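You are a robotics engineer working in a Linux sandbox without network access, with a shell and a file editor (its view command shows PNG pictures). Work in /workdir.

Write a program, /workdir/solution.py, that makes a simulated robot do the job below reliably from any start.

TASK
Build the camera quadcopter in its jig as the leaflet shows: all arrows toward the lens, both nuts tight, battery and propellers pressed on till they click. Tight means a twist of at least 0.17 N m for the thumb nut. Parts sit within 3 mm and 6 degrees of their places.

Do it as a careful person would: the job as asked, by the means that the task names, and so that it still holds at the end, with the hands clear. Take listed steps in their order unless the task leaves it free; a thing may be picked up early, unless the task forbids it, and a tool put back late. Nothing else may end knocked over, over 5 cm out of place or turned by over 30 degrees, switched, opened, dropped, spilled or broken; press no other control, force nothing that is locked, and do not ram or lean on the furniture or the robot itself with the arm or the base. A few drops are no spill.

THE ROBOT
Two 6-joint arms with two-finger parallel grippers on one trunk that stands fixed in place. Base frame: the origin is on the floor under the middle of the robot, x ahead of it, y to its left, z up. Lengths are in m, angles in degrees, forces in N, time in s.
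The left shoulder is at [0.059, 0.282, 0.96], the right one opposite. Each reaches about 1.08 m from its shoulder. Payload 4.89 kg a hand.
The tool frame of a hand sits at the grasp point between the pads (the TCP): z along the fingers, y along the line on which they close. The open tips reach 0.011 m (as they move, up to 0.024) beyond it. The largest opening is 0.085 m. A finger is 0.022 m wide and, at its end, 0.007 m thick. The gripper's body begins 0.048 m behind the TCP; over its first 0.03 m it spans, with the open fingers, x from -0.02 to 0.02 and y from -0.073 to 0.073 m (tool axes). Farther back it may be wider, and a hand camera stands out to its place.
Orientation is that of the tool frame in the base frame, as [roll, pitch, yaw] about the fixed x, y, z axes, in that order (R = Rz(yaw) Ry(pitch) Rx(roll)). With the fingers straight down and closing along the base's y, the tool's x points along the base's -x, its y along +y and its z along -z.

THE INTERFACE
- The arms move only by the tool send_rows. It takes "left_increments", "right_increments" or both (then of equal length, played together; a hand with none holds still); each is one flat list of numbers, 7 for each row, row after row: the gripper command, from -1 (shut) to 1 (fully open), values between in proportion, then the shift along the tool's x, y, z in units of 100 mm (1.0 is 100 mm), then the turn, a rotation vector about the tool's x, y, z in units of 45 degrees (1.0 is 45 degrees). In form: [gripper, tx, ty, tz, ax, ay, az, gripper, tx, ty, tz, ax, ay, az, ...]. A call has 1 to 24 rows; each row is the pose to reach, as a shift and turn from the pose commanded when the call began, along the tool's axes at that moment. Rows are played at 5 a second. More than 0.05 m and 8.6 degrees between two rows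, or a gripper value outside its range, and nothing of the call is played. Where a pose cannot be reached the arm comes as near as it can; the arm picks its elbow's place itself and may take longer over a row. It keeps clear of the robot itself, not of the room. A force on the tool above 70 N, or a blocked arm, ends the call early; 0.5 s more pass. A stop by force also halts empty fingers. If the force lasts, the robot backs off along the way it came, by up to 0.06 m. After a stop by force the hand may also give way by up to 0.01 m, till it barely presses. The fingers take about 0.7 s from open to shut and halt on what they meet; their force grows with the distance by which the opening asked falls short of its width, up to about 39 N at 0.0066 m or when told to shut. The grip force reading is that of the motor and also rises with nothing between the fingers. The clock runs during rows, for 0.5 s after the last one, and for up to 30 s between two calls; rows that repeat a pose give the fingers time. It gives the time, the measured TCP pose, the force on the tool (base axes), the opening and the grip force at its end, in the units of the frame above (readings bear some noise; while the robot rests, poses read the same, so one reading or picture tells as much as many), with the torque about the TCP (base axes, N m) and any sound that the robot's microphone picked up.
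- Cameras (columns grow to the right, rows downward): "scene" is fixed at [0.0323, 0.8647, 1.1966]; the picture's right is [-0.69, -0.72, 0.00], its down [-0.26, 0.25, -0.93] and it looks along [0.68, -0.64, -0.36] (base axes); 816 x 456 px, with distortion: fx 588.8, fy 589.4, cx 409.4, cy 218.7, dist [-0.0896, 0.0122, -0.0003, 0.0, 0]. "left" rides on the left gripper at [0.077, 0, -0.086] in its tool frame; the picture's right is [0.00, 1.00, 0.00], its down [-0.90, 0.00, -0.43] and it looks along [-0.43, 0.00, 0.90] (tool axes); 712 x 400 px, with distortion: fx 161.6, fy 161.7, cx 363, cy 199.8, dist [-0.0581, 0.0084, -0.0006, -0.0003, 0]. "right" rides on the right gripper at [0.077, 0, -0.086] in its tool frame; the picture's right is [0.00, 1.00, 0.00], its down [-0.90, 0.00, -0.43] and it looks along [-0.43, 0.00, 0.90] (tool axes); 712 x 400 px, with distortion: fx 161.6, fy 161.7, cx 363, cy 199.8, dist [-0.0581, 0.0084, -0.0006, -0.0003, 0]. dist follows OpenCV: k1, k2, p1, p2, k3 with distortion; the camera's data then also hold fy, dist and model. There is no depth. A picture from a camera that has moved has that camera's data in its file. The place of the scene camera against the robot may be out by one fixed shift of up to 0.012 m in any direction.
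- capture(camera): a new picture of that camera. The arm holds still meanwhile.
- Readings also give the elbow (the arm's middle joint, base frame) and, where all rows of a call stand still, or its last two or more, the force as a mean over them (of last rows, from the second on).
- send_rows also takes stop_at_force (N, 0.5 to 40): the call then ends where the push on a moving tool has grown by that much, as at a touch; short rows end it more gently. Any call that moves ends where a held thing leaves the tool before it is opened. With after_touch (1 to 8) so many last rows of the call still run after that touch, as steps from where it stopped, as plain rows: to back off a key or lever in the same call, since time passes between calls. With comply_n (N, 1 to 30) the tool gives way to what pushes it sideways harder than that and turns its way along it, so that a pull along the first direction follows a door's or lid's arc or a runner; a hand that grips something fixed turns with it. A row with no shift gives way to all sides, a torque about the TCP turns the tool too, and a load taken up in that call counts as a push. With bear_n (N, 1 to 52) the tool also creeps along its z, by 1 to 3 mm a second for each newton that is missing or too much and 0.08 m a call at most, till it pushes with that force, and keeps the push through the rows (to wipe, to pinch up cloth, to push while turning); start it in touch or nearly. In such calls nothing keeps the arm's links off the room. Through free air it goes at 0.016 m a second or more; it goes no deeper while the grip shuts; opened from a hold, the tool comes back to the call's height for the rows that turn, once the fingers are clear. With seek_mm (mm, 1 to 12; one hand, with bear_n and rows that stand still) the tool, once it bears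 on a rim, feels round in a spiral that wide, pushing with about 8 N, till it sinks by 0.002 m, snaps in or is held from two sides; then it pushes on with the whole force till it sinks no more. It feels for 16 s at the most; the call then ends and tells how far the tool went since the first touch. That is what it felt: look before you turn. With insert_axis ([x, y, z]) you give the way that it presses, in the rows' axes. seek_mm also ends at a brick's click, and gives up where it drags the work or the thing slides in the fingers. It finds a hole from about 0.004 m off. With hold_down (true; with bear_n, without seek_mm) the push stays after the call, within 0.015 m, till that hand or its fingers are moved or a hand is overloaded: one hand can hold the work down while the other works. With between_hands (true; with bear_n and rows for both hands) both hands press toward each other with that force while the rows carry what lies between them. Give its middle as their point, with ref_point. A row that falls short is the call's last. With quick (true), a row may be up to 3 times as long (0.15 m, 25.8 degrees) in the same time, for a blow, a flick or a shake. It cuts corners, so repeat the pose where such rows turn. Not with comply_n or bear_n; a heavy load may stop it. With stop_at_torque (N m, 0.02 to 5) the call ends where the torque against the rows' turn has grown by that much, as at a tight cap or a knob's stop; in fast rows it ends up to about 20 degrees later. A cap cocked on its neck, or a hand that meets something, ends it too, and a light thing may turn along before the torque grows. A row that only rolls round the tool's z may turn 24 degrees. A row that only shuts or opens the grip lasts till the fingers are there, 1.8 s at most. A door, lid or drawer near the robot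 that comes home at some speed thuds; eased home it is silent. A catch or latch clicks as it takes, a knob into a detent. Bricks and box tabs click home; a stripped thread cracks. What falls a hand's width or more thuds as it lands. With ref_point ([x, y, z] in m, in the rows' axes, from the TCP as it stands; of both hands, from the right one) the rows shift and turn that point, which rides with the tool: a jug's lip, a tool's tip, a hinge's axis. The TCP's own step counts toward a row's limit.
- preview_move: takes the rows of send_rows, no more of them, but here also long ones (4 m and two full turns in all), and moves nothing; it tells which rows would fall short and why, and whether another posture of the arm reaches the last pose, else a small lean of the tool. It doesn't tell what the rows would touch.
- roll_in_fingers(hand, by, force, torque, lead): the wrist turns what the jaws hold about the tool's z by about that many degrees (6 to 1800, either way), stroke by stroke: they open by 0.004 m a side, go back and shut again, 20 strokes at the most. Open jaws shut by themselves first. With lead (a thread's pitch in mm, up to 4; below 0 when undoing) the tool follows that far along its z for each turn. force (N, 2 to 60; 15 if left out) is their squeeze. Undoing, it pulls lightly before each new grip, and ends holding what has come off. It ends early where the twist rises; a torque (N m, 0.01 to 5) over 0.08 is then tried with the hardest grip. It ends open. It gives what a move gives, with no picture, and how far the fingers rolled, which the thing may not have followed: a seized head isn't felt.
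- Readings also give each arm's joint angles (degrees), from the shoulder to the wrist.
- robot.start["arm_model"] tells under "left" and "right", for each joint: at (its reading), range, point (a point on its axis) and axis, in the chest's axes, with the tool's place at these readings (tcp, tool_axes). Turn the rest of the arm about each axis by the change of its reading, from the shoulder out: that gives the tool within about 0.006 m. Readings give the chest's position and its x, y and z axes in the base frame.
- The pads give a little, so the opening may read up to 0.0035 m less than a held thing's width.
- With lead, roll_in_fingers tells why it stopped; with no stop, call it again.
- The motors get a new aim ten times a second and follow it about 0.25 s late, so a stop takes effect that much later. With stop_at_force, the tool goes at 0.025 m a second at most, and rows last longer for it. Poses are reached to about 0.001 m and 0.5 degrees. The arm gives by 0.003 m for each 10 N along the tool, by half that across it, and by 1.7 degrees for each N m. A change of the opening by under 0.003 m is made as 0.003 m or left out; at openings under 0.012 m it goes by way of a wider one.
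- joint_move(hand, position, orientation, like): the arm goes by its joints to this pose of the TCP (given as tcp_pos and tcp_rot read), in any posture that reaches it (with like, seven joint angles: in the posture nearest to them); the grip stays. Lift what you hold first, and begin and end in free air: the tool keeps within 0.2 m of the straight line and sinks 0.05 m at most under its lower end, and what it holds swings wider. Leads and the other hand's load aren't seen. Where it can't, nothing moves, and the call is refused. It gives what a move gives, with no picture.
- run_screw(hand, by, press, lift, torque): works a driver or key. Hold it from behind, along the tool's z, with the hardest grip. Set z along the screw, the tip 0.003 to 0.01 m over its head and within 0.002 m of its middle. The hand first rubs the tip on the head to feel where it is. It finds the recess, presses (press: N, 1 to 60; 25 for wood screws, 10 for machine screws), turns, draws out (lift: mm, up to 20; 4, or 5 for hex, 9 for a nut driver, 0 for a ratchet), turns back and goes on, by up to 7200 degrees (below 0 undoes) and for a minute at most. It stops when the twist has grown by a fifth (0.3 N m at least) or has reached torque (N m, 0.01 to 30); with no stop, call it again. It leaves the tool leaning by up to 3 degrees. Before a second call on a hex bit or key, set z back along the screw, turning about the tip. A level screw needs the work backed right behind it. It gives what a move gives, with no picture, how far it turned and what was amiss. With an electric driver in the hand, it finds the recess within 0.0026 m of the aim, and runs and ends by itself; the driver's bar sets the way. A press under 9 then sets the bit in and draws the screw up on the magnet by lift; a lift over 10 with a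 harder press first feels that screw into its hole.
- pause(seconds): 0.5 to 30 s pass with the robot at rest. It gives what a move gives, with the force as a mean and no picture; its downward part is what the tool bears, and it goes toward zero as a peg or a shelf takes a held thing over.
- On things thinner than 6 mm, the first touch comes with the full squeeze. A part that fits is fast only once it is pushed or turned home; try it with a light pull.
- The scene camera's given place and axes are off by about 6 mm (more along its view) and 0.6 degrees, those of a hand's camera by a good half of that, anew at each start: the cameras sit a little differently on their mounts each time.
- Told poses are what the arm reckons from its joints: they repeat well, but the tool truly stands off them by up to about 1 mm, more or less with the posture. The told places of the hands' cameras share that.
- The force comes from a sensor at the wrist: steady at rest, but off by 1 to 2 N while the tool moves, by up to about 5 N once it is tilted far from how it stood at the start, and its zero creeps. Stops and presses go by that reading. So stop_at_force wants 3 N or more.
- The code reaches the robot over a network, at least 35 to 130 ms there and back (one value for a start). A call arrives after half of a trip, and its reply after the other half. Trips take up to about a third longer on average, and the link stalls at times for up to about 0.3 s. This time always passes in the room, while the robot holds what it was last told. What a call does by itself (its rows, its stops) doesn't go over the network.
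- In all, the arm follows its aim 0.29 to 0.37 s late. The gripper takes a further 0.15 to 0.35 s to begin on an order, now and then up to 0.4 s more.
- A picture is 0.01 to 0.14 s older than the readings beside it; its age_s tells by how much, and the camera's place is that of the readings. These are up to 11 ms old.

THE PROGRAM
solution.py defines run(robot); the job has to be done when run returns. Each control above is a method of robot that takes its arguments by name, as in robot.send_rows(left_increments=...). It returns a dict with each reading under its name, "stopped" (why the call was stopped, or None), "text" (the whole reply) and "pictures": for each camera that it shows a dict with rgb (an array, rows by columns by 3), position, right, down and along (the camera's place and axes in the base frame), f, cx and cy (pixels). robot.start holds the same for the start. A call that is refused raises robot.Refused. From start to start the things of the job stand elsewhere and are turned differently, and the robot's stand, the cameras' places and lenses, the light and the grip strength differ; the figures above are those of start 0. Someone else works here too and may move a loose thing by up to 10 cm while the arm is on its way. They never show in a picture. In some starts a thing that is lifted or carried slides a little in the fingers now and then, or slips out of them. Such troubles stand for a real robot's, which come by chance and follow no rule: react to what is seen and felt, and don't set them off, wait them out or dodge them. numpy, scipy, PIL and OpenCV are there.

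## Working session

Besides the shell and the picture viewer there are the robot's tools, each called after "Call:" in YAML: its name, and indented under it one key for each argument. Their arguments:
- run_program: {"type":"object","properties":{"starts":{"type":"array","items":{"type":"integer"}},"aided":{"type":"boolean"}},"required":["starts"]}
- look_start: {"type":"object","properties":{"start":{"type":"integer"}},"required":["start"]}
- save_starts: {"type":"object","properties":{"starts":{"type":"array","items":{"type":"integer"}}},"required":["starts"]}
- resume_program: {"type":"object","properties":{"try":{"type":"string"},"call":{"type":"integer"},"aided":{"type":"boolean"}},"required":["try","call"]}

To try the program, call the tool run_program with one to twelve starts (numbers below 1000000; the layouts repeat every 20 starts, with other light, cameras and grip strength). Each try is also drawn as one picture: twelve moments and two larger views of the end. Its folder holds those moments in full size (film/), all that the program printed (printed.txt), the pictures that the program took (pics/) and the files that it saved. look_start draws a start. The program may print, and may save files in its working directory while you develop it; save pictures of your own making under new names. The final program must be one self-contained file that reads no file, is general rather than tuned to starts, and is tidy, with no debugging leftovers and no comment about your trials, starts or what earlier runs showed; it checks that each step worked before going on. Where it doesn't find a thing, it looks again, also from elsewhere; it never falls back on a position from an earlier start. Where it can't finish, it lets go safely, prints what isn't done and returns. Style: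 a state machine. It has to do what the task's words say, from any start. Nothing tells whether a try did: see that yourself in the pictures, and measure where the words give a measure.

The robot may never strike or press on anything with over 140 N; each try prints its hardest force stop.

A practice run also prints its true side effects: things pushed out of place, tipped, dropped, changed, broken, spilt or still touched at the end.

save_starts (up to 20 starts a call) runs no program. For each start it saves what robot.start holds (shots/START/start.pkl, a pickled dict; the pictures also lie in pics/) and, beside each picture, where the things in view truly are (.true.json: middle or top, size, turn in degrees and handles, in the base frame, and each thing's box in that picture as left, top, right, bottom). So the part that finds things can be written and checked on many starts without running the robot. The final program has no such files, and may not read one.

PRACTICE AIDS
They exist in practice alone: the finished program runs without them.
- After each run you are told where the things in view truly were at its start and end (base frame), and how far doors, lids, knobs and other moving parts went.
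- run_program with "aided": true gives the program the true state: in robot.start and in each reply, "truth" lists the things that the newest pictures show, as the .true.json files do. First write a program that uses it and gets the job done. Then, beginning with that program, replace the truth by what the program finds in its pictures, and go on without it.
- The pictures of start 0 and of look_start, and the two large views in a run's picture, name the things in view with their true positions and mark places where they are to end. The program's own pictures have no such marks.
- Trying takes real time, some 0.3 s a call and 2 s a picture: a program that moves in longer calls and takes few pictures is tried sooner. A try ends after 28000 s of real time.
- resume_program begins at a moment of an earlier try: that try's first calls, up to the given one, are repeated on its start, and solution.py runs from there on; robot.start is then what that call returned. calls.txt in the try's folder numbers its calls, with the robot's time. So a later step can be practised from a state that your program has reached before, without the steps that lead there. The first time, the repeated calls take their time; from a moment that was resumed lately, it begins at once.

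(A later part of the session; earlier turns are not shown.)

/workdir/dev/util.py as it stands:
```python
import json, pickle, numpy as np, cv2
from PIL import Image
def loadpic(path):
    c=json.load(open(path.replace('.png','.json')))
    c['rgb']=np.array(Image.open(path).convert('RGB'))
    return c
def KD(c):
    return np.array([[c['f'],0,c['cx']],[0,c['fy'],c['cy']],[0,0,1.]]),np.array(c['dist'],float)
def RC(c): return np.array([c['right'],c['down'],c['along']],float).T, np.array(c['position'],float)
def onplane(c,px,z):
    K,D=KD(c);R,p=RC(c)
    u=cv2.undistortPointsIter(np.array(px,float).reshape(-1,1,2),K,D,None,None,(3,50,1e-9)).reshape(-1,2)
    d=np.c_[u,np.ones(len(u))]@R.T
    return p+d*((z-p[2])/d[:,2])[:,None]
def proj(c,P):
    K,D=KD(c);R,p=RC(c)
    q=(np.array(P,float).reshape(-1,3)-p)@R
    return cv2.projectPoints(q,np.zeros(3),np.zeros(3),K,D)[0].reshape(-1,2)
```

View /tmp/a.png

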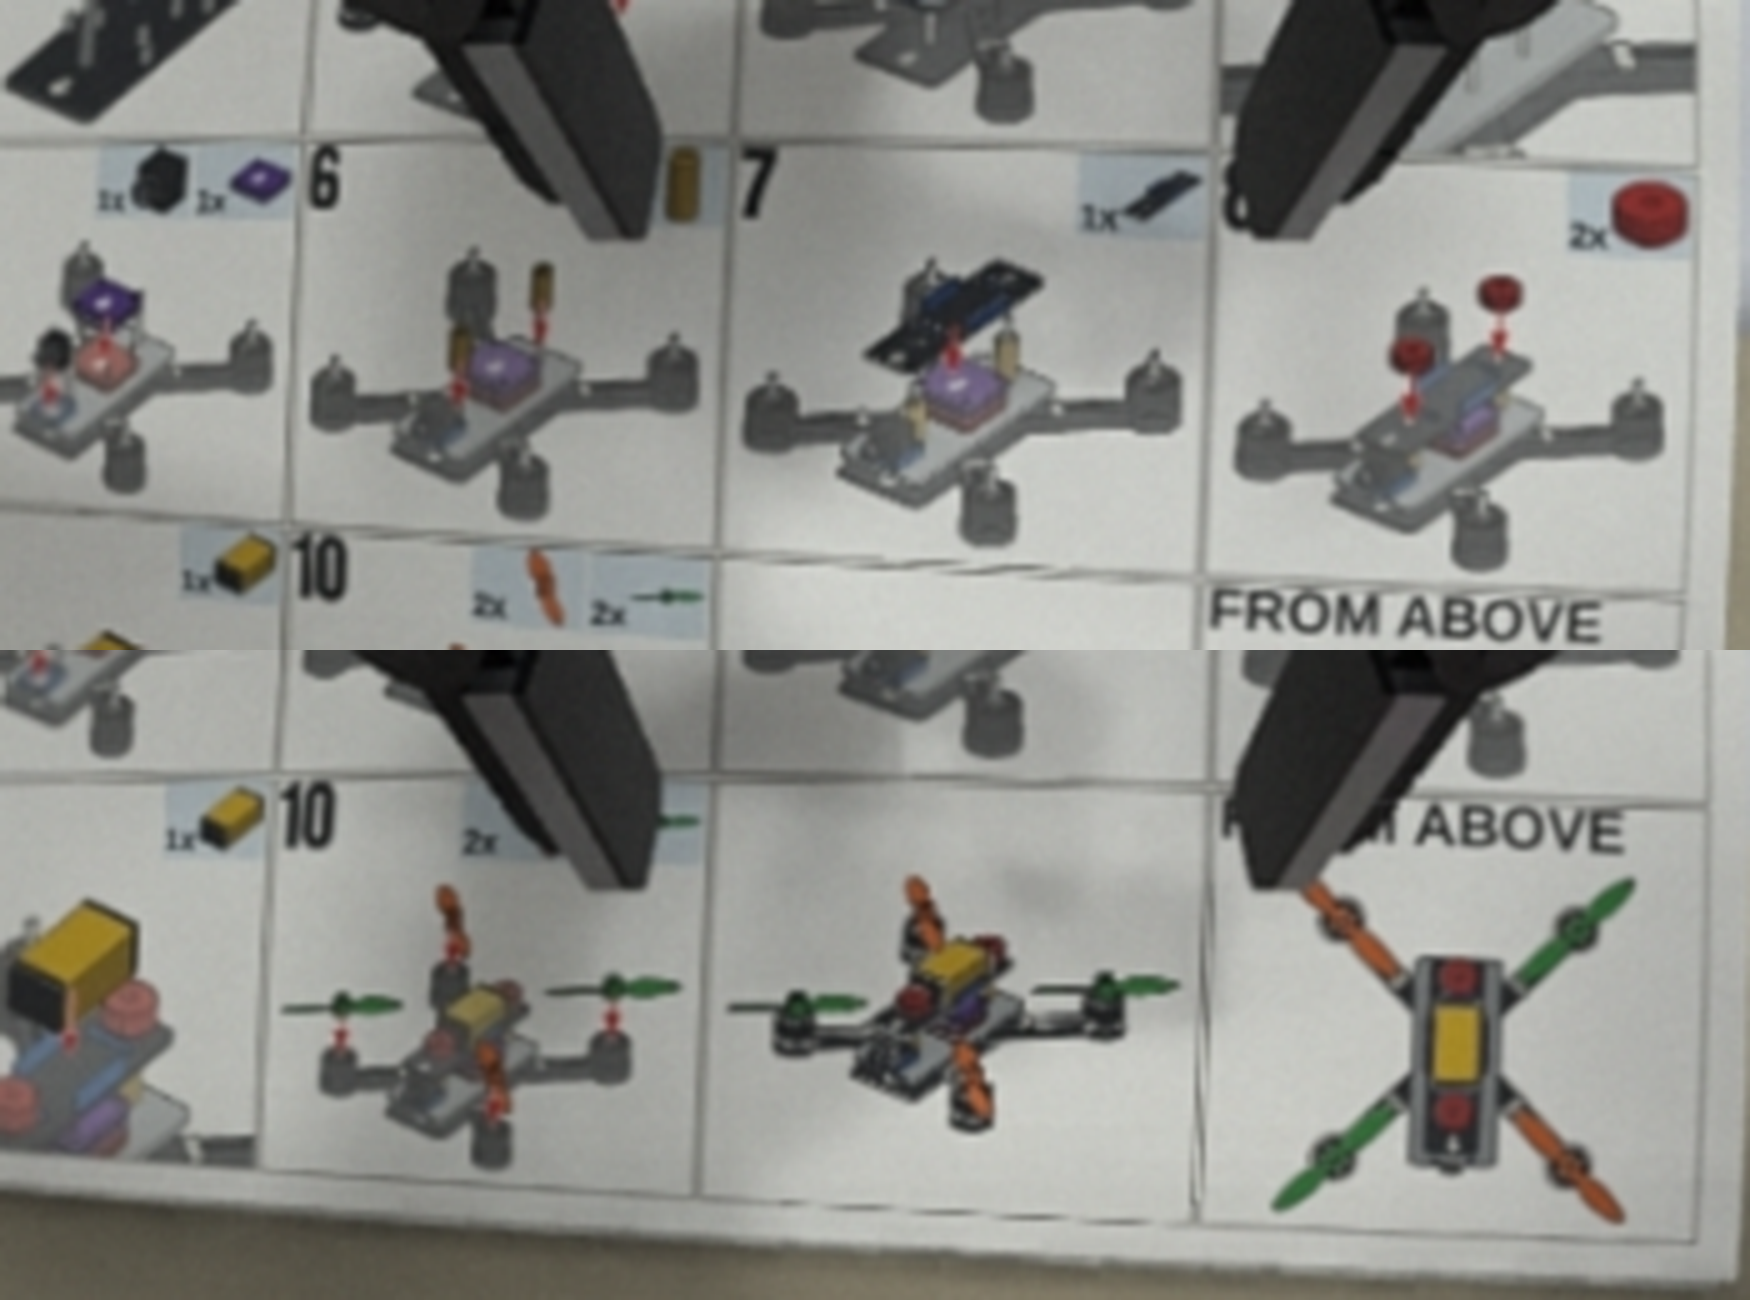

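View /tmp/b.png

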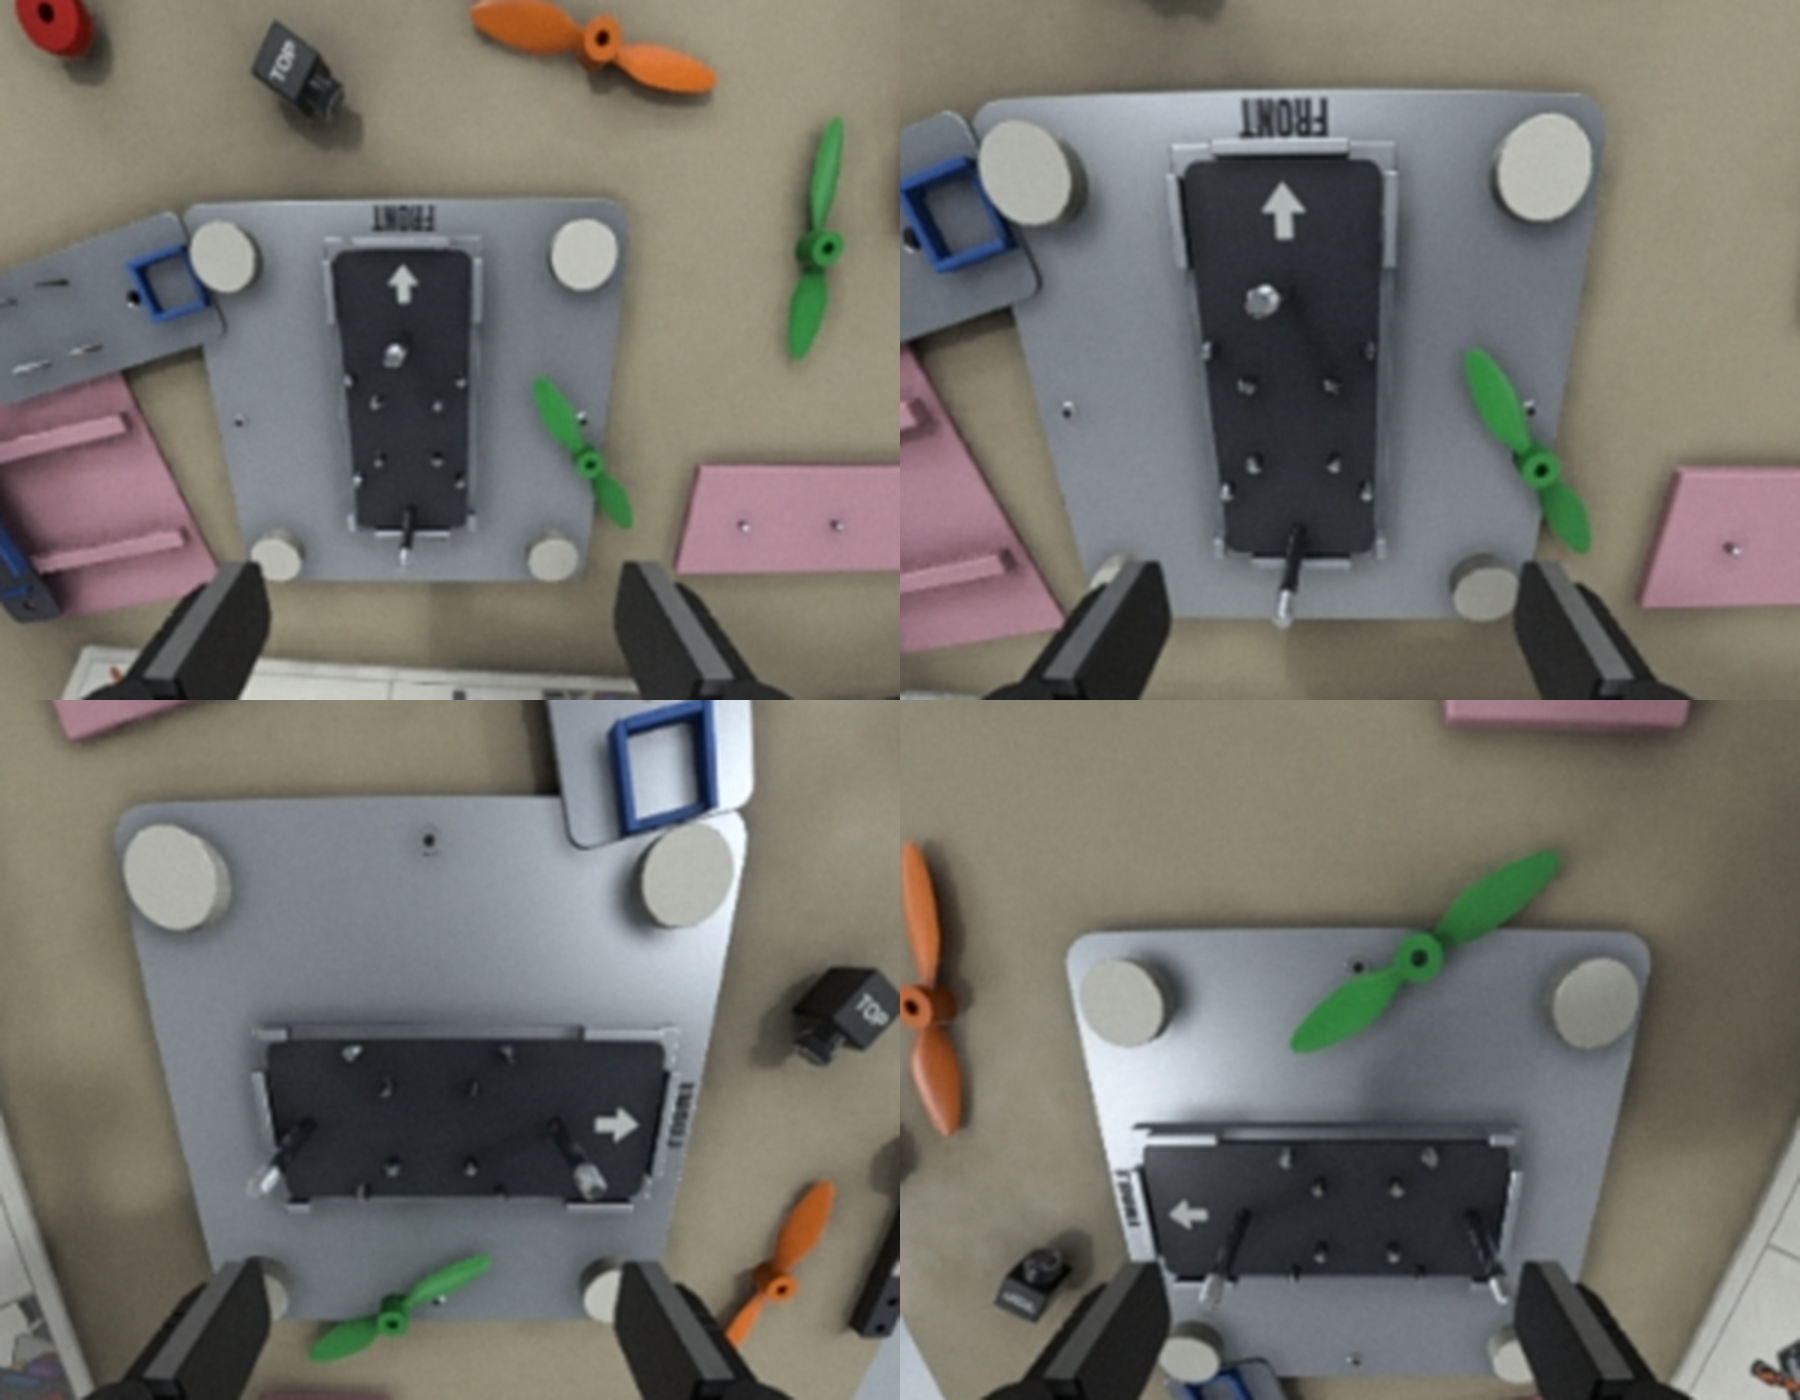

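```bash
cd /workdir; python3 -c "
import sys; sys.path.insert(0,'dev')
from util import *
from scipy.spatial.transform import Rotation as Rot
np.set_printoptions(precision=4,suppress=True,linewidth=200)
for s in range(0,20,2):
    d=pickle.load(open(f'shots/{s}/start.pkl','rb'))
    for h in ['left','right']:
        c=d['pictures'][h];R,p=RC(c);Rt=Rot.from_euler('xyz',d[h+'_tcp_rot'],degrees=True).as_matrix()
        print(s,h,Rt.T@(p-d[h+'_tcp_pos']),Rot.from_matrix(Rt.T@R).as_euler('xyz',degrees=True),c['f'],c['fy'],c['cx'],c['cy'],c['dist'])
for s in range(20):
    for t in json.load(open(f'shots/{s}/pics/000_left.true.json'))['things']:
        r=min(np.hypot(t['centre'][0]-.06,t['centre'][1]-.42),np.hypot(t['centre'][0]-.06,t['centre'][1]+.42))
        if r>0.87: print(s,t['name'],t['centre'],t['yaw'],round(r,3))
"; pip list 2>/dev/null | head -40; which gcc g++ cc
```

```text
0 left [ 0.0762 -0.0005 -0.0861] [-25.4323   0.0444  90.0235] 161.6 161.7 363.0 199.8 [-0.0581  0.0084 -0.0006 -0.0003  0.    ]
0 right [ 0.076  -0.0001 -0.0862] [-25.5042   0.0781  90.0521] 161.6 161.7 363.0 199.8 [-0.0581  0.0084 -0.0006 -0.0003  0.    ]
2 left [ 0.0763  0.0001 -0.086 ] [-25.5194   0.0838  90.1308] 161.6 161.7 363.0 199.8 [-0.0581  0.0084 -0.0006 -0.0003  0.    ]
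2 right [ 0.0764  0.0007 -0.0866] [-25.5247   0.0327  90.1295] 161.6 161.7 363.0 199.8 [-0.0581  0.0084 -0.0006 -0.0003  0.    ]
4 left [ 0.0767  0.0002 -0.0862] [-25.5247   0.0228  90.0219] 161.6 161.7 363.0 199.8 [-0.0581  0.0084 -0.0006 -0.0003  0.    ]
4 right [ 0.0765  0.0004 -0.0863] [-25.4786   0.0035  90.0396] 161.6 161.7 363.0 199.8 [-0.0581  0.0084 -0.0006 -0.0003  0.    ]
6 left [ 0.0771 -0.0004 -0.0862] [-25.5299  -0.0936  90.0113] 161.6 161.7 363.0 199.8 [-0.0581  0.0084 -0.0006 -0.0003  0.    ]
6 right [ 0.0762 -0.0008 -0.0862] [-25.5271  -0.0882  89.9515] 161.6 161.7 363.0 199.8 [-0.0581  0.0084 -0.0006 -0.0003  0.    ]
8 left [ 0.0782 -0.0006 -0.0854] [-25.4811   0.0001  89.985 ] 161.6 161.7 363.0 199.8 [-0.0581  0.0084 -0.0006 -0.0003  0.    ]
8 right [ 0.0769 -0.001  -0.0863] [-25.4735   0.0637  89.9856] 161.6 161.7 363.0 199.8 [-0.0581  0.0084 -0.0006 -0.0003  0.    ]
10 left [ 0.0772  0.0009 -0.0859] [-25.5374   0.1116  90.0958] 161.6 161.7 363.0 199.8 [-0.0581  0.0084 -0.0006 -0.0003  0.    ]
10 right [ 0.0777  0.0006 -0.0859] [-25.5863   0.0741  90.0352] 161.6 161.7 363.0 199.8 [-0.0581  0.0084 -0.0006 -0.0003  0.    ]
12 left [ 0.0768 -0.0006 -0.0863] [-25.5579  -0.0316  89.9861] 161.6 161.7 363.0 199.8 [-0.0581  0.0084 -0.0006 -0.0003  0.    ]
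12 right [ 0.0764 -0.0002 -0.0861] [-25.563   -0.0206  89.99  ] 161.6 161.7 363.0 199.8 [-0.0581  0.0084 -0.0006 -0.0003  0.    ]
14 left [ 0.0766  0.0004 -0.086 ] [-25.4554  -0.1107  89.9923] 161.6 161.7 363.0 199.8 [-0.0581  0.0084 -0.0006 -0.0003  0.    ]
14 right [ 0.0768  0.0008 -0.0862] [-25.4478  -0.1068  89.9814] 161.6 161.7 363.0 199.8 [-0.0581  0.0084 -0.0006 -0.0003  0.    ]
16 left [ 0.0773 -0.     -0.0862] [-25.4838  -0.0943  90.0748] 161.6 161.7 363.0 199.8 [-0.0581  0.0084 -0.0006 -0.0003  0.    ]
16 right [ 0.0772 -0.0008 -0.0862] [-25.5247  -0.0279  90.0876] 161.6 161.7 363.0 199.8 [-0.0581  0.0084 -0.0006 -0.0003  0.    ]
18 left [ 0.0768 -0.0005 -0.0858] [-25.6554  -0.1143  90.0328] 161.6 161.7 363.0 199.8 [-0.0581  0.0084 -0.0006 -0.0003  0.    ]
18 right [ 0.0764 -0.0003 -0.0861] [-25.5451  -0.099   89.9822] 161.6 161.7 363.0 199.8 [-0.0581  0.0084 -0.0006 -0.0003  0.    ]
0 motor arm [1.008, 0.491, 0.762] -77.0 0.951
0 spacer sleeve [0.94, -0.287, 0.753] -16.0 0.89
1 clamp plate [0.857, -0.008, 0.756] -167.0 0.897
1 spacer sleeve [0.969, -0.195, 0.753] -80.0 0.936
4 speed controller [0.939, -0.288, 0.744] -100.0 0.889
4 flight camera [0.916, 0.076, 0.751] -4.0 0.923
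5 clamp plate [0.861, -0.064, 0.765] -43.0 0.877
5 green propeller [0.943, 0.443, 0.746] 8.0 0.883
6 motor arm [0.857, 0.037, 0.762] 82.0 0.884
7 flight controller [0.984, -0.36, 0.744] -72.0 0.926
7 green propeller [1.002, 0.378, 0.746] 48.0 0.943
7 orange propeller [0.956, 0.12, 0.746] 69.0 0.945
8 flight camera [0.865, -0.066, 0.751] 166.0 0.879
11 motor arm [0.952, 0.424, 0.762] -115.0 0.892
11 flight camera [0.93, -0.372, 0.751] 62.0 0.871
11 green propeller [0.921, -0.052, 0.746] 91.0 0.936
12 motor arm [0.935, 0.33, 0.762] 68.0 0.88
13 green propeller [0.853, 0.032, 0.746] 68.0 0.883
14 orange propeller [0.986, 0.32, 0.746] -161.0 0.931
16 motor arm [0.917, 0.247, 0.762] -179.0 0.874
16 clamp plate [0.845, -0.03, 0.757] -172.0 0.877
18 motor arm [1.061, 0.349, 0.762] -68.0 1.004
18 speed controller [0.999, -0.378, 0.744] -17.0 0.94
18 orange propeller [0.938, 0.539, 0.746] -33.0 0.886
18 green propeller [0.977, 0.094, 0.746] 120.0 0.973
18 orange propeller [0.979, 0.259, 0.746] 108.0 0.933
19 top deck [0.907, -0.177, 0.758] -66.0 0.881
19 green propeller [0.952, 0.269, 0.746] 101.0 0.905which: no gcc in (/usr/local/sbin:/usr/local/bin:/usr/sbin:/usr/bin:/sbin:/bin)
which: no g++ in (/usr/local/sbin:/usr/local/bin:/usr/sbin:/usr/bin:/sbin:/bin)
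which: no cc in (/usr/local/sbin:/usr/local/bin:/usr/sbin:/usr/bin:/sbin:/bin)
```

View /tmp/g2.png

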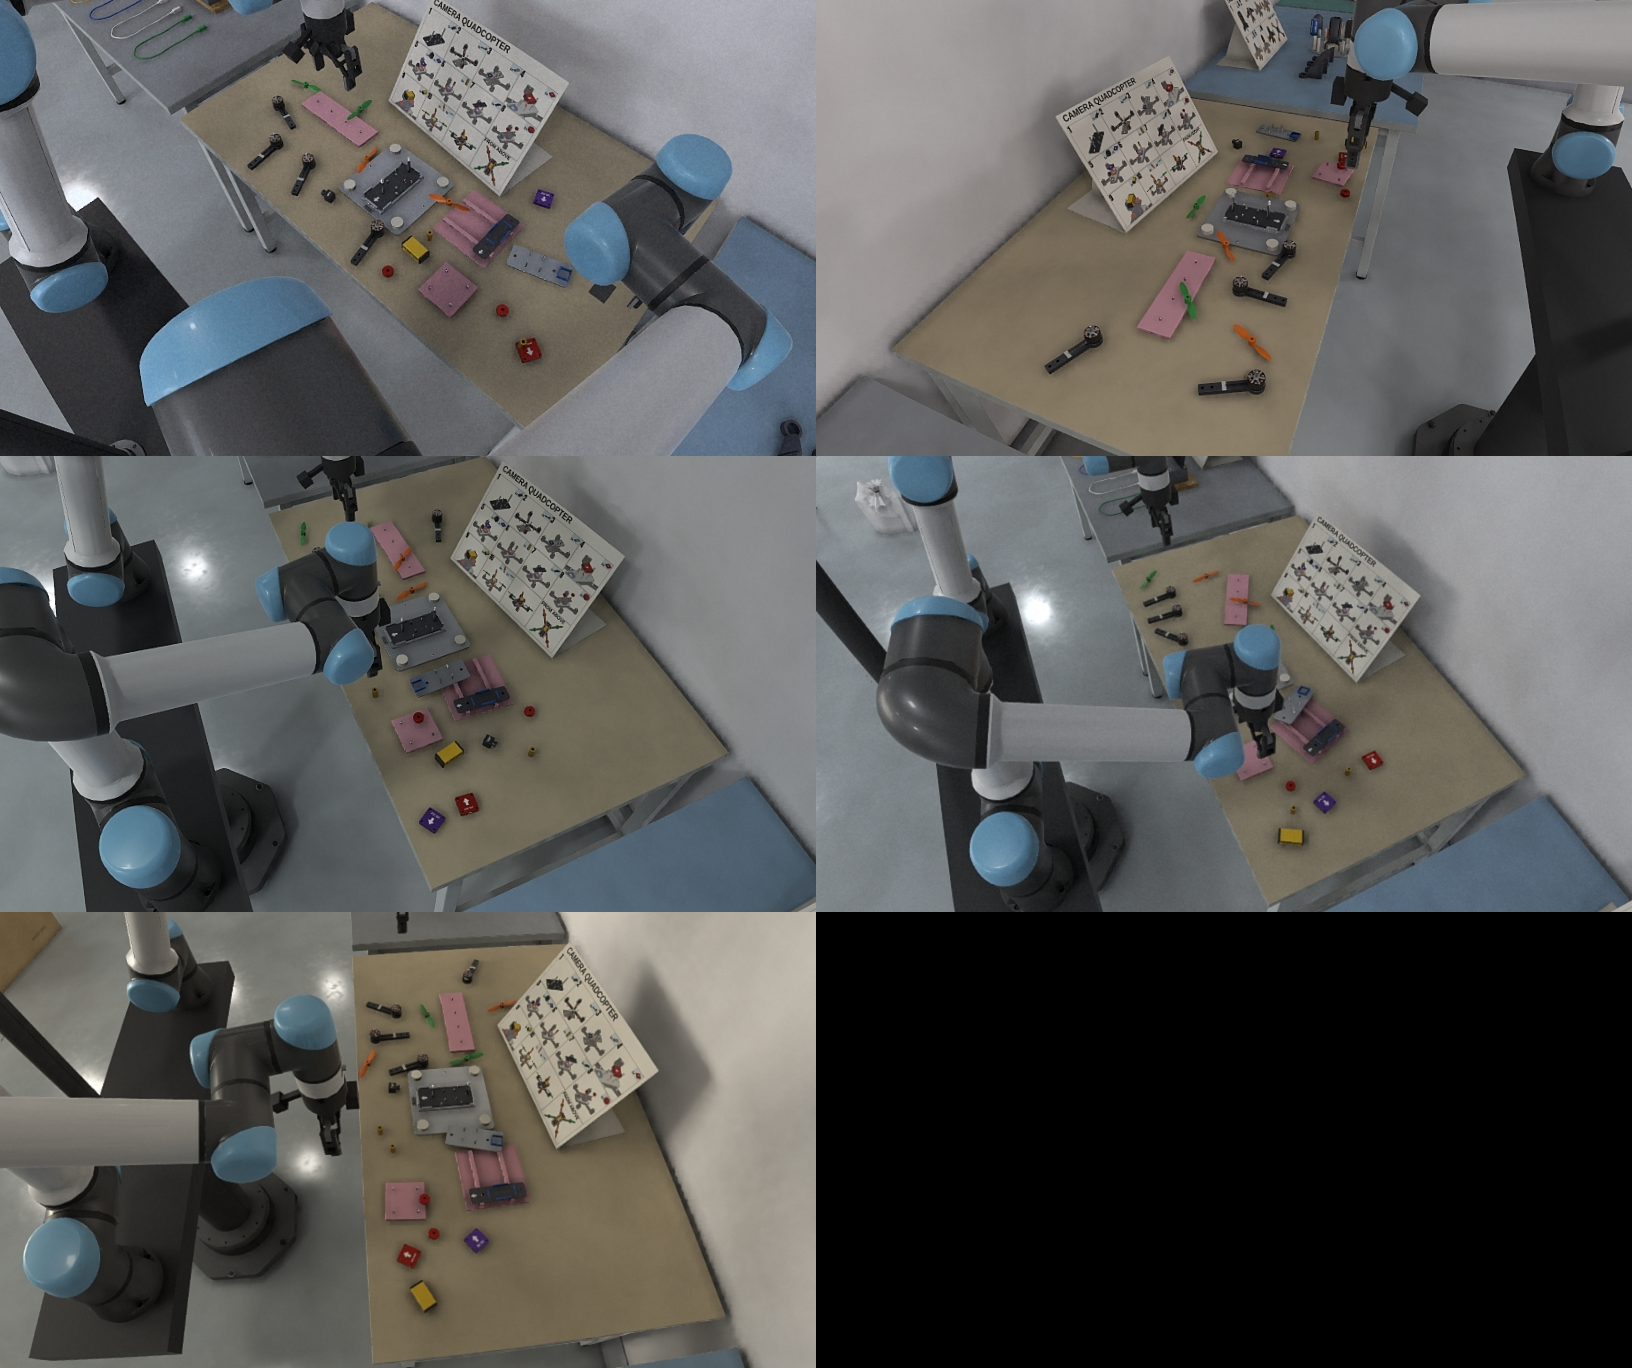

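View /tmp/g3.png

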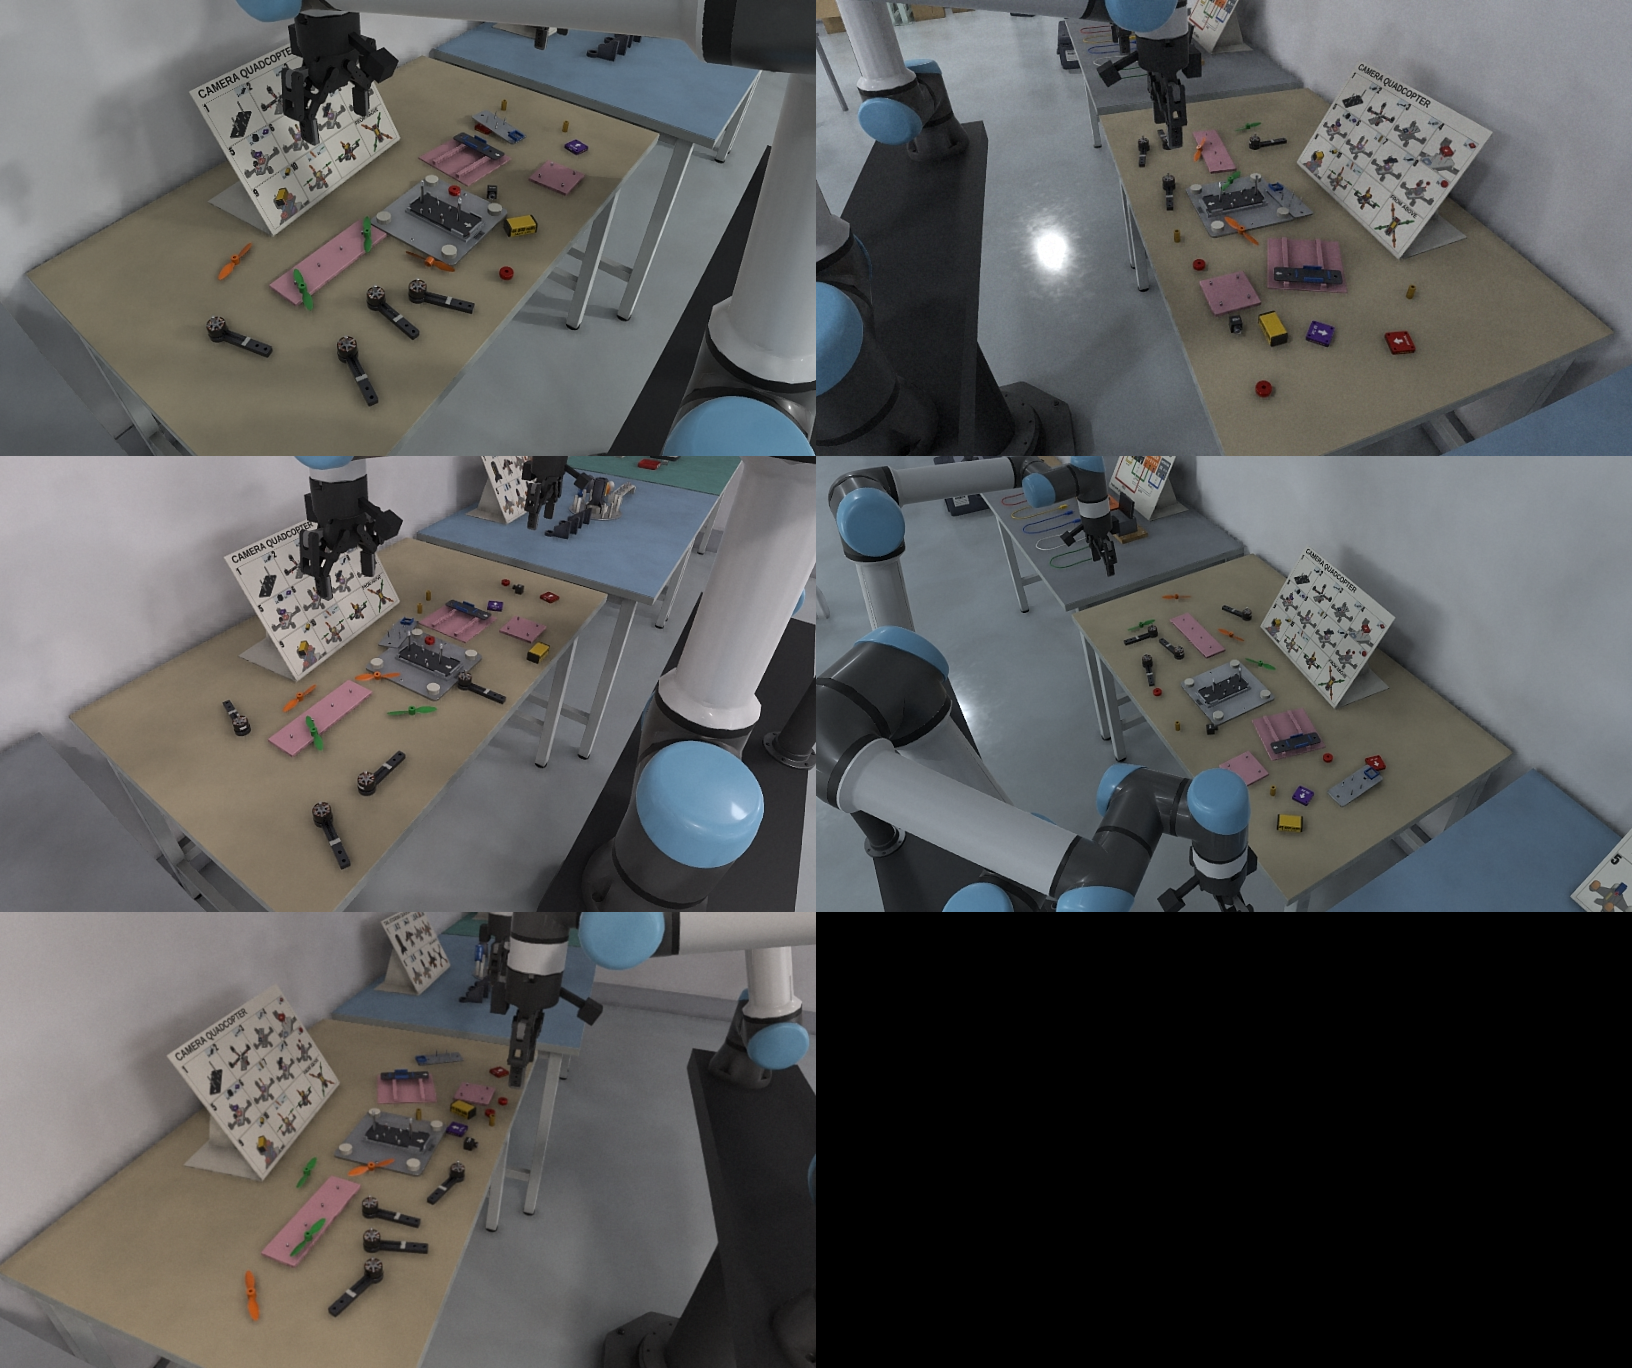

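```bash
cd /workdir && cat > dev/xarm.py <<'EOF'
import numpy as np, time, pickle
from scipy.spatial.transform import Rotation as Rot
def rpy(R): return Rot.from_matrix(R).as_euler('xyz',degrees=True)
def mat(a): return Rot.from_euler('xyz',a,degrees=True).as_matrix()
DOWN=np.diag([-1.,1,-1])
def Rz(a): return Rot.from_euler('z',a,degrees=True).as_matrix()
def Ry(a): return Rot.from_euler('y',a,degrees=True).as_matrix()
def Rx(a): return Rot.from_euler('x',a,degrees=True).as_matrix()
CAM=np.array([0.077,0,-0.086])
LOG=[]
class Arm:
    def __init__(s,robot,side):
        s.r=robot;s.side=side;s.g=1.0;s.o=robot.start
        s.p=np.array(robot.start[side+'_tcp_pos']);s.R=mat(robot.start[side+'_tcp_rot'])
    def go(s,p,R=None,g=None,hold=1,step=0.04,**kw):
        if g is not None: s.g=g
        if R is None: R=s.R
        p=np.array(p,float)
        rv=Rot.from_matrix(s.R.T@R).as_rotvec(); d=s.R.T@(p-s.p)
        n=int(max(1,np.ceil(np.linalg.norm(d)/step),np.ceil(np.degrees(np.linalg.norm(rv))/8.3)))
        assert n+hold<=24
        rows=[]
        for i in list(range(1,n+1))+[n]*hold:
            rows+=[s.g,*(d*i/n*10),*(np.degrees(rv)*i/n/45)]
        o=s.r.send_rows(**{s.side+'_increments':[float(x) for x in rows]},**kw)
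        s.p=p;s.R=R;s.o=o
        e=np.linalg.norm(np.array(o[s.side+'_tcp_pos'])-p)
        if o['stopped'] or e>0.003:
            print(s.side,'go',np.round(p,4),'->',o[s.side+'_tcp_pos'],o[s.side+'_tcp_rot'],o['stopped'],o['time'])
            s.p=np.array(o[s.side+'_tcp_pos']);s.R=mat(o[s.side+'_tcp_rot'])
        return o
    def cap(s,tag):
        o=s.r.capture(camera=s.side)
        c=dict(o['pictures'][s.side]); c.update(tag=tag,side=s.side,tp=np.array(s.o[s.side+'_tcp_pos']),tR=mat(s.o[s.side+'_tcp_rot']),cp=s.p.copy(),cR=s.R.copy(),q=s.o[s.side+'_joint angles'],width=s.o[s.side+'_width'],truth=o.get('truth'))
        LOG.append(c); return c
def save(): pickle.dump(LOG,open('log.pkl','wb'))
EOF
cat dev/xarm.py > solution.py; cat >> solution.py <<'EOF'
def survey(A,tag,c,ztop,close=(),zc=0.79,back=0.04,yaws=(-135,-45,45,135)):
    c=np.array(c,float)
    A.go([A.p[0],A.p[1],0.87],DOWN); A.go([c[0],c[1],0.87],DOWN)
    for y in yaws:
        R=Rz(y)@DOWN
        A.go([*(c-0.02*R[:2,0]),ztop],R); A.cap(tag)
    A.go([c[0],c[1],0.87],DOWN)
    for az in close:
        R=Rz(az)@Ry(-55)@DOWN
        cam=np.array([*(c-back*Rz(az)[:2,0]),zc])
        p=cam-R@CAM
        A.go(p+[0,0,0.05],R); A.go(p,R); A.cap(tag+'_close'); A.go(p+[0,0,0.05],R)
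def run(robot):
    L=Arm(robot,'left');R=Arm(robot,'right')
    try:
        R.go([0.5,-0.45,1.0])
        survey(L,'jig',[0.776,0.168],0.84,(),yaws=(-150,-90,-45,0,45,90,150))
        survey(L,'jig',[0.776,0.168],0.90,(),yaws=(-120,0,120))
        survey(L,'jig',[0.776,0.168],0.84,(-70,70),zc=0.81,back=0.065,yaws=())
        survey(L,'jigf',[0.735,0.168],0.84,(-45,45),zc=0.815,back=0.045,yaws=())
        survey(L,'arm',[0.699,0.506],0.80,(-76,14),zc=0.795,back=0.055)
        survey(L,'armroot',[0.665,0.497],0.80,(-76,),zc=0.78,back=0.03,yaws=())
        survey(L,'armmotor',[0.738,0.516],0.80,(-76,),zc=0.795,back=0.035,yaws=())
        survey(L,'prop',[0.697,0.338],0.785,(-80,),zc=0.785,back=0.035)
        survey(L,'oprop',[0.639,0.378],0.785,(70,),zc=0.785,back=0.035)
        survey(L,'cam',[0.638,0.113],0.80,(-20,),zc=0.785,back=0.035)
        L.go([0.6,0.45,0.95],DOWN)
        survey(R,'nut',[0.614,0.017],0.79,(0,),zc=0.78,back=0.03)
        survey(R,'clamp',[0.726,-0.008],0.80,(0,),zc=0.795,back=0.05)
        survey(R,'clampf',[0.715,0.04],0.80,(10,),zc=0.79,back=0.035,yaws=())
        survey(R,'deck',[0.843,-0.102],0.80,(10,70),zc=0.80,back=0.05)
        survey(R,'esc',[0.817,-0.247],0.79,(50,),zc=0.78,back=0.04)
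        survey(R,'fc',[0.724,-0.244],0.80,(20,),zc=0.795,back=0.055)
        survey(R,'bat',[0.635,-0.305],0.80,(-30,40),zc=0.79,back=0.05)
        survey(R,'sleeve',[0.94,-0.287],0.80,(0,),zc=0.79,back=0.03,yaws=(-45,45))
    finally: save()
EOF
```

```text
(no output)
```

Call:
run_program:
  starts: [0]
  aided: true

```text
start 0: the program ran to its end; ended at 458 s after 244 calls; force stops 0; side effects: none; picture: runs/003_start0/film.png
truly, at the start (base frame, m): motor arm middle [0.564, 0.206, 0.762], turned -89.0 degrees; motor arm middle [0.672, 0.632, 0.762], turned -78.0 degrees; motor arm middle [0.699, 0.506, 0.762], turned 14.0 degrees; motor arm middle [1.008, 0.491, 0.762], turned -77.0 degrees; clamp plate middle [0.726, -0.008, 0.757], turned -165.0 degrees; speed controller middle [0.817, -0.247, 0.744], turned -168.0 degrees; flight controller middle [0.724, -0.244, 0.744], turned -64.0 degrees; flight camera middle [0.638, 0.113, 0.751], turned 145.0 degrees; spacer sleeve middle [0.7, -0.238, 0.762], turned -23.0 degrees; spacer sleeve middle [0.94, -0.287, 0.753], turned -16.0 degrees; top deck middle [0.843, -0.102, 0.758], turned -78.0 degrees; green propeller middle [0.697, 0.338, 0.746], turned 8.0 degrees; orange propeller middle [0.625, 0.228, 0.746], turned -104.0 degrees; green propeller middle [0.799, 0.241, 0.752], turned -143.0 degrees; orange propeller middle [0.639, 0.378, 0.746], turned 2.0 degrees; thumb nut middle [0.614, 0.017, 0.747], turned -61.0 degrees
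truly, at the end (base frame, m): motor arm middle [0.564, 0.206, 0.762], turned -89.0 degrees; motor arm middle [0.672, 0.632, 0.762], turned -78.0 degrees; motor arm middle [0.699, 0.506, 0.762], turned 14.0 degrees; motor arm middle [1.008, 0.491, 0.762], turned -77.0 degrees; clamp plate middle [0.726, -0.008, 0.757], turned -165.0 degrees; speed controller middle [0.817, -0.247, 0.744], turned -168.0 degrees; flight controller middle [0.724, -0.244, 0.744], turned -64.0 degrees; flight camera middle [0.638, 0.113, 0.751], turned 145.0 degrees; spacer sleeve middle [0.7, -0.238, 0.762], turned -23.0 degrees; spacer sleeve middle [0.94, -0.287, 0.753], turned -16.0 degrees; top deck middle [0.843, -0.102, 0.758], turned -78.0 degrees; green propeller middle [0.697, 0.338, 0.746], turned 8.0 degrees; orange propeller middle [0.625, 0.228, 0.746], turned -104.0 degrees; green propeller middle [0.799, 0.241, 0.752], turned -143.0 degrees; orange propeller middle [0.639, 0.378, 0.746], turned 2.0 degrees; thumb nut middle [0.614, 0.017, 0.747], turned -61.0 degrees
```

```bash
ls /workdir/runs/*
```

```text
/workdir/runs/002_start0:
calls.txt
film
film.png
pics
printed.txt
solution.py

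/workdir/runs/003_start0:
calls.txt
film
film.png
log.pkl
pics
printed.txt
solution.py
```

```bash
cd /workdir; python3 -c "
import sys; sys.path.insert(0,'dev')
from util import *
from scipy.spatial.transform import Rotation as Rot
np.set_printoptions(precision=4,suppress=True,linewidth=200)
L=pickle.load(open('runs/003_start0/log.pkl','rb'))
for i,c in enumerate(L):
    R,p=RC(c)
    if i<10 or i%8==0: print(i,c['tag'],c['side'],(c['tR'].T@(p-c['tp']))*1000,Rot.from_matrix(c['tR'].T@R).as_euler('xyz',degrees=True),(c['tp']-c['cp'])*1000,c['q'])
print([(i,c['tag']) for i,c in enumerate(L) if 'close' in c['tag']])
S={}
for c in L:
    for t in c['truth']: S[(t['name'],tuple(t['centre']))]=t
for k,t in S.items():
    if k[0] not in ('motor arm','spacer sleeve','green propeller','orange propeller'): print(t)
cl=[c for c in L if 'close' in c['tag']]
for g in range(0,len(cl),6):
    W=Image.new('RGB',(1800,1500))
    for i,c in enumerate(cl[g:g+6]):
        W.paste(Image.fromarray(c['rgb']).crop((183,0,543,200)).resize((900,500),Image.LANCZOS),((i%2)*900,(i//2)*500))
    W.save(f'/tmp/c{g//6}.png')
"
```

```text
0 jig left [ 76.963    0.332  -86.0017] [-25.5156  -0.0876  90.0055] [-0.2795  0.2    -0.1   ] [10.2, 43.1, 0.0, 75.5, 118.5, 90.2, -139.9]
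1 jig left [ 76.3503  -0.0494 -85.8343] [-25.3914  -0.0008  90.0248] [ 0. -0.  0.] [10.7, 45.7, 0.0, 70.8, 116.2, 89.9, -79.2]
2 jig left [ 76.2359  -0.2827 -86.0677] [-25.4303  -0.0326  90.0767] [ 0.1579  0.4421 -0.2   ] [10.1, 47.1, 0.0, 68.2, 115.2, 90.1, -34.8]
3 jig left [ 76.4493  -0.6332 -86.0667] [-25.5065   0.0901  90.0713] [-0.4  0.3 -0.2] [9.0, 47.2, 0.0, 68.0, 115.1, 90.0, 8.9]
4 jig left [ 76.651   -0.2905 -86.2   ] [-25.4658   0.0099  90.0427] [-0.3421 -0.1421  0.    ] [8.0, 45.8, 0.0, 70.6, 116.4, 90.0, 53.1]
5 jig left [ 77.1499  -0.3688 -86.2655] [-25.5247  -0.0163  90.0774] [-0.1  0.2 -0.4] [7.7, 43.8, 0.0, 74.3, 118.2, 89.9, 97.5]
6 jig left [ 77.1048   0.0945 -85.9314] [-25.5585  -0.0079  90.0717] [-0.0795 -0.1     0.    ] [8.6, 42.2, 0.0, 77.4, 119.7, 89.9, 158.6]
7 jig left [ 76.6088   0.4042 -86.2008] [-25.4216  -0.0234  89.9827] [ 0.2     0.4205 -0.2   ] [10.7, 40.8, 0.0, 70.0, 110.8, 90.1, -109.4]
8 jig left [ 76.6013  -0.3825 -85.8995] [-25.4244   0.0386  90.1141] [-0.4  0.5 -0.1] [8.9, 43.8, 0.0, 64.8, 108.6, 89.9, 9.1]
9 jig left [ 77.1997   0.1135 -85.9663] [-25.5426   0.0088  90.102 ] [-0.1    -0.0205  0.    ] [8.0, 39.1, 0.0, 73.1, 112.4, 90.1, 128.2]
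16 arm left [ 76.9326  -0.7173 -85.998 ] [-25.4539   0.0942  90.0692] [-0.3421  0.1579 -0.2   ] [-20.5, 36.5, 0.0, 95.0, 131.5, 89.8, 24.4]
24 prop left [ 77.013   -0.5191 -85.8644] [-25.5492   0.0113  90.1129] [-0.6421  0.9579 -0.1   ] [-6.0, 37.2, 0.0, 96.7, 134.0, 89.8, 39.1]
32 cam left [ 76.8662   0.6336 -86.0027] [-25.5371  -0.0671  90.0155] [-0.3579  0.3421 -0.3   ] [17.8, 35.4, 0.0, 97.0, 132.2, 90.1, -117.4]
40 nut right [ 77.561   -0.6277 -86.0367] [-25.5067   0.0041  90.0891] [-0.0579  0.3579  0.3   ] [28.9, 42.0, 0.0, 86.4, 128.3, 90.0, -106.1]
48 deck right [ 77.2161   0.8395 -86.2016] [-25.4804  -0.0213  90.0427] [ 0.4421 -0.0579 -0.2   ] [12.2, 56.6, 0.0, 56.1, 112.7, 89.9, 147.2]
56 esc right [ 76.5903  -0.7951 -86.3652] [-25.4665   0.0903  90.057 ] [0.9579 0.9579 0.6   ] [4.0, 52.7, 0.0, 65.5, 118.1, 90.1, -41.1]
64 bat right [ 77.3575   0.7337 -86.0973] [-25.5443  -0.0782  90.0521] [0.2421 0.5421 0.1   ] [-3.3, 27.5, 0.0, 111.4, 139.0, 90.2, 131.8]
72 sleeve_close right [ 76.2927  -0.1518 -85.5992] [-25.4288  -0.0635  90.0683] [0.6875 0.5    0.1529] [-0.1, 70.4, 0.0, 57.6, 182.9, 89.6, -0.1]
[(10, 'jig_close'), (11, 'jig_close'), (12, 'jigf_close'), (13, 'jigf_close'), (18, 'arm_close'), (19, 'arm_close'), (20, 'armroot_close'), (21, 'armmotor_close'), (26, 'prop_close'), (31, 'oprop_close'), (36, 'cam_close'), (41, 'nut_close'), (46, 'clamp_close'), (47, 'clampf_close'), (52, 'deck_close'), (53, 'deck_close'), (58, 'esc_close'), (63, 'fc_close'), (68, 'bat_close'), (69, 'bat_close'), (72, 'sleeve_close')]
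{'name': 'clamp plate', 'centre': [0.726, -0.008, 0.757], 'size': [0.056, 0.136, 0.024], 'yaw': -165.0, 'tilt': 1, 'foot_top_z': [0.744, 0.771]}
{'name': 'speed controller', 'centre': [0.817, -0.247, 0.744], 'size': [0.041, 0.041, 0.009], 'yaw': -168.0, 'tilt': 0, 'foot_top_z': [0.74, 0.749]}
{'name': 'flight controller', 'centre': [0.724, -0.244, 0.744], 'size': [0.041, 0.041, 0.009], 'yaw': -64.0, 'tilt': 0, 'foot_top_z': [0.74, 0.749]}
{'name': 'flight camera', 'centre': [0.638, 0.113, 0.751], 'size': [0.02, 0.03, 0.022], 'yaw': 145.0, 'tilt': 0, 'foot_top_z': [0.74, 0.762]}
{'name': 'top deck', 'centre': [0.843, -0.102, 0.758], 'size': [0.037, 0.13, 0.011], 'yaw': -78.0, 'tilt': 0, 'foot_top_z': [0.753, 0.764]}
{'name': 'thumb nut', 'centre': [0.614, 0.017, 0.747], 'size': [0.025, 0.024, 0.014], 'yaw': -61.0, 'tilt': 0, 'foot_top_z': [0.74, 0.754]}
```

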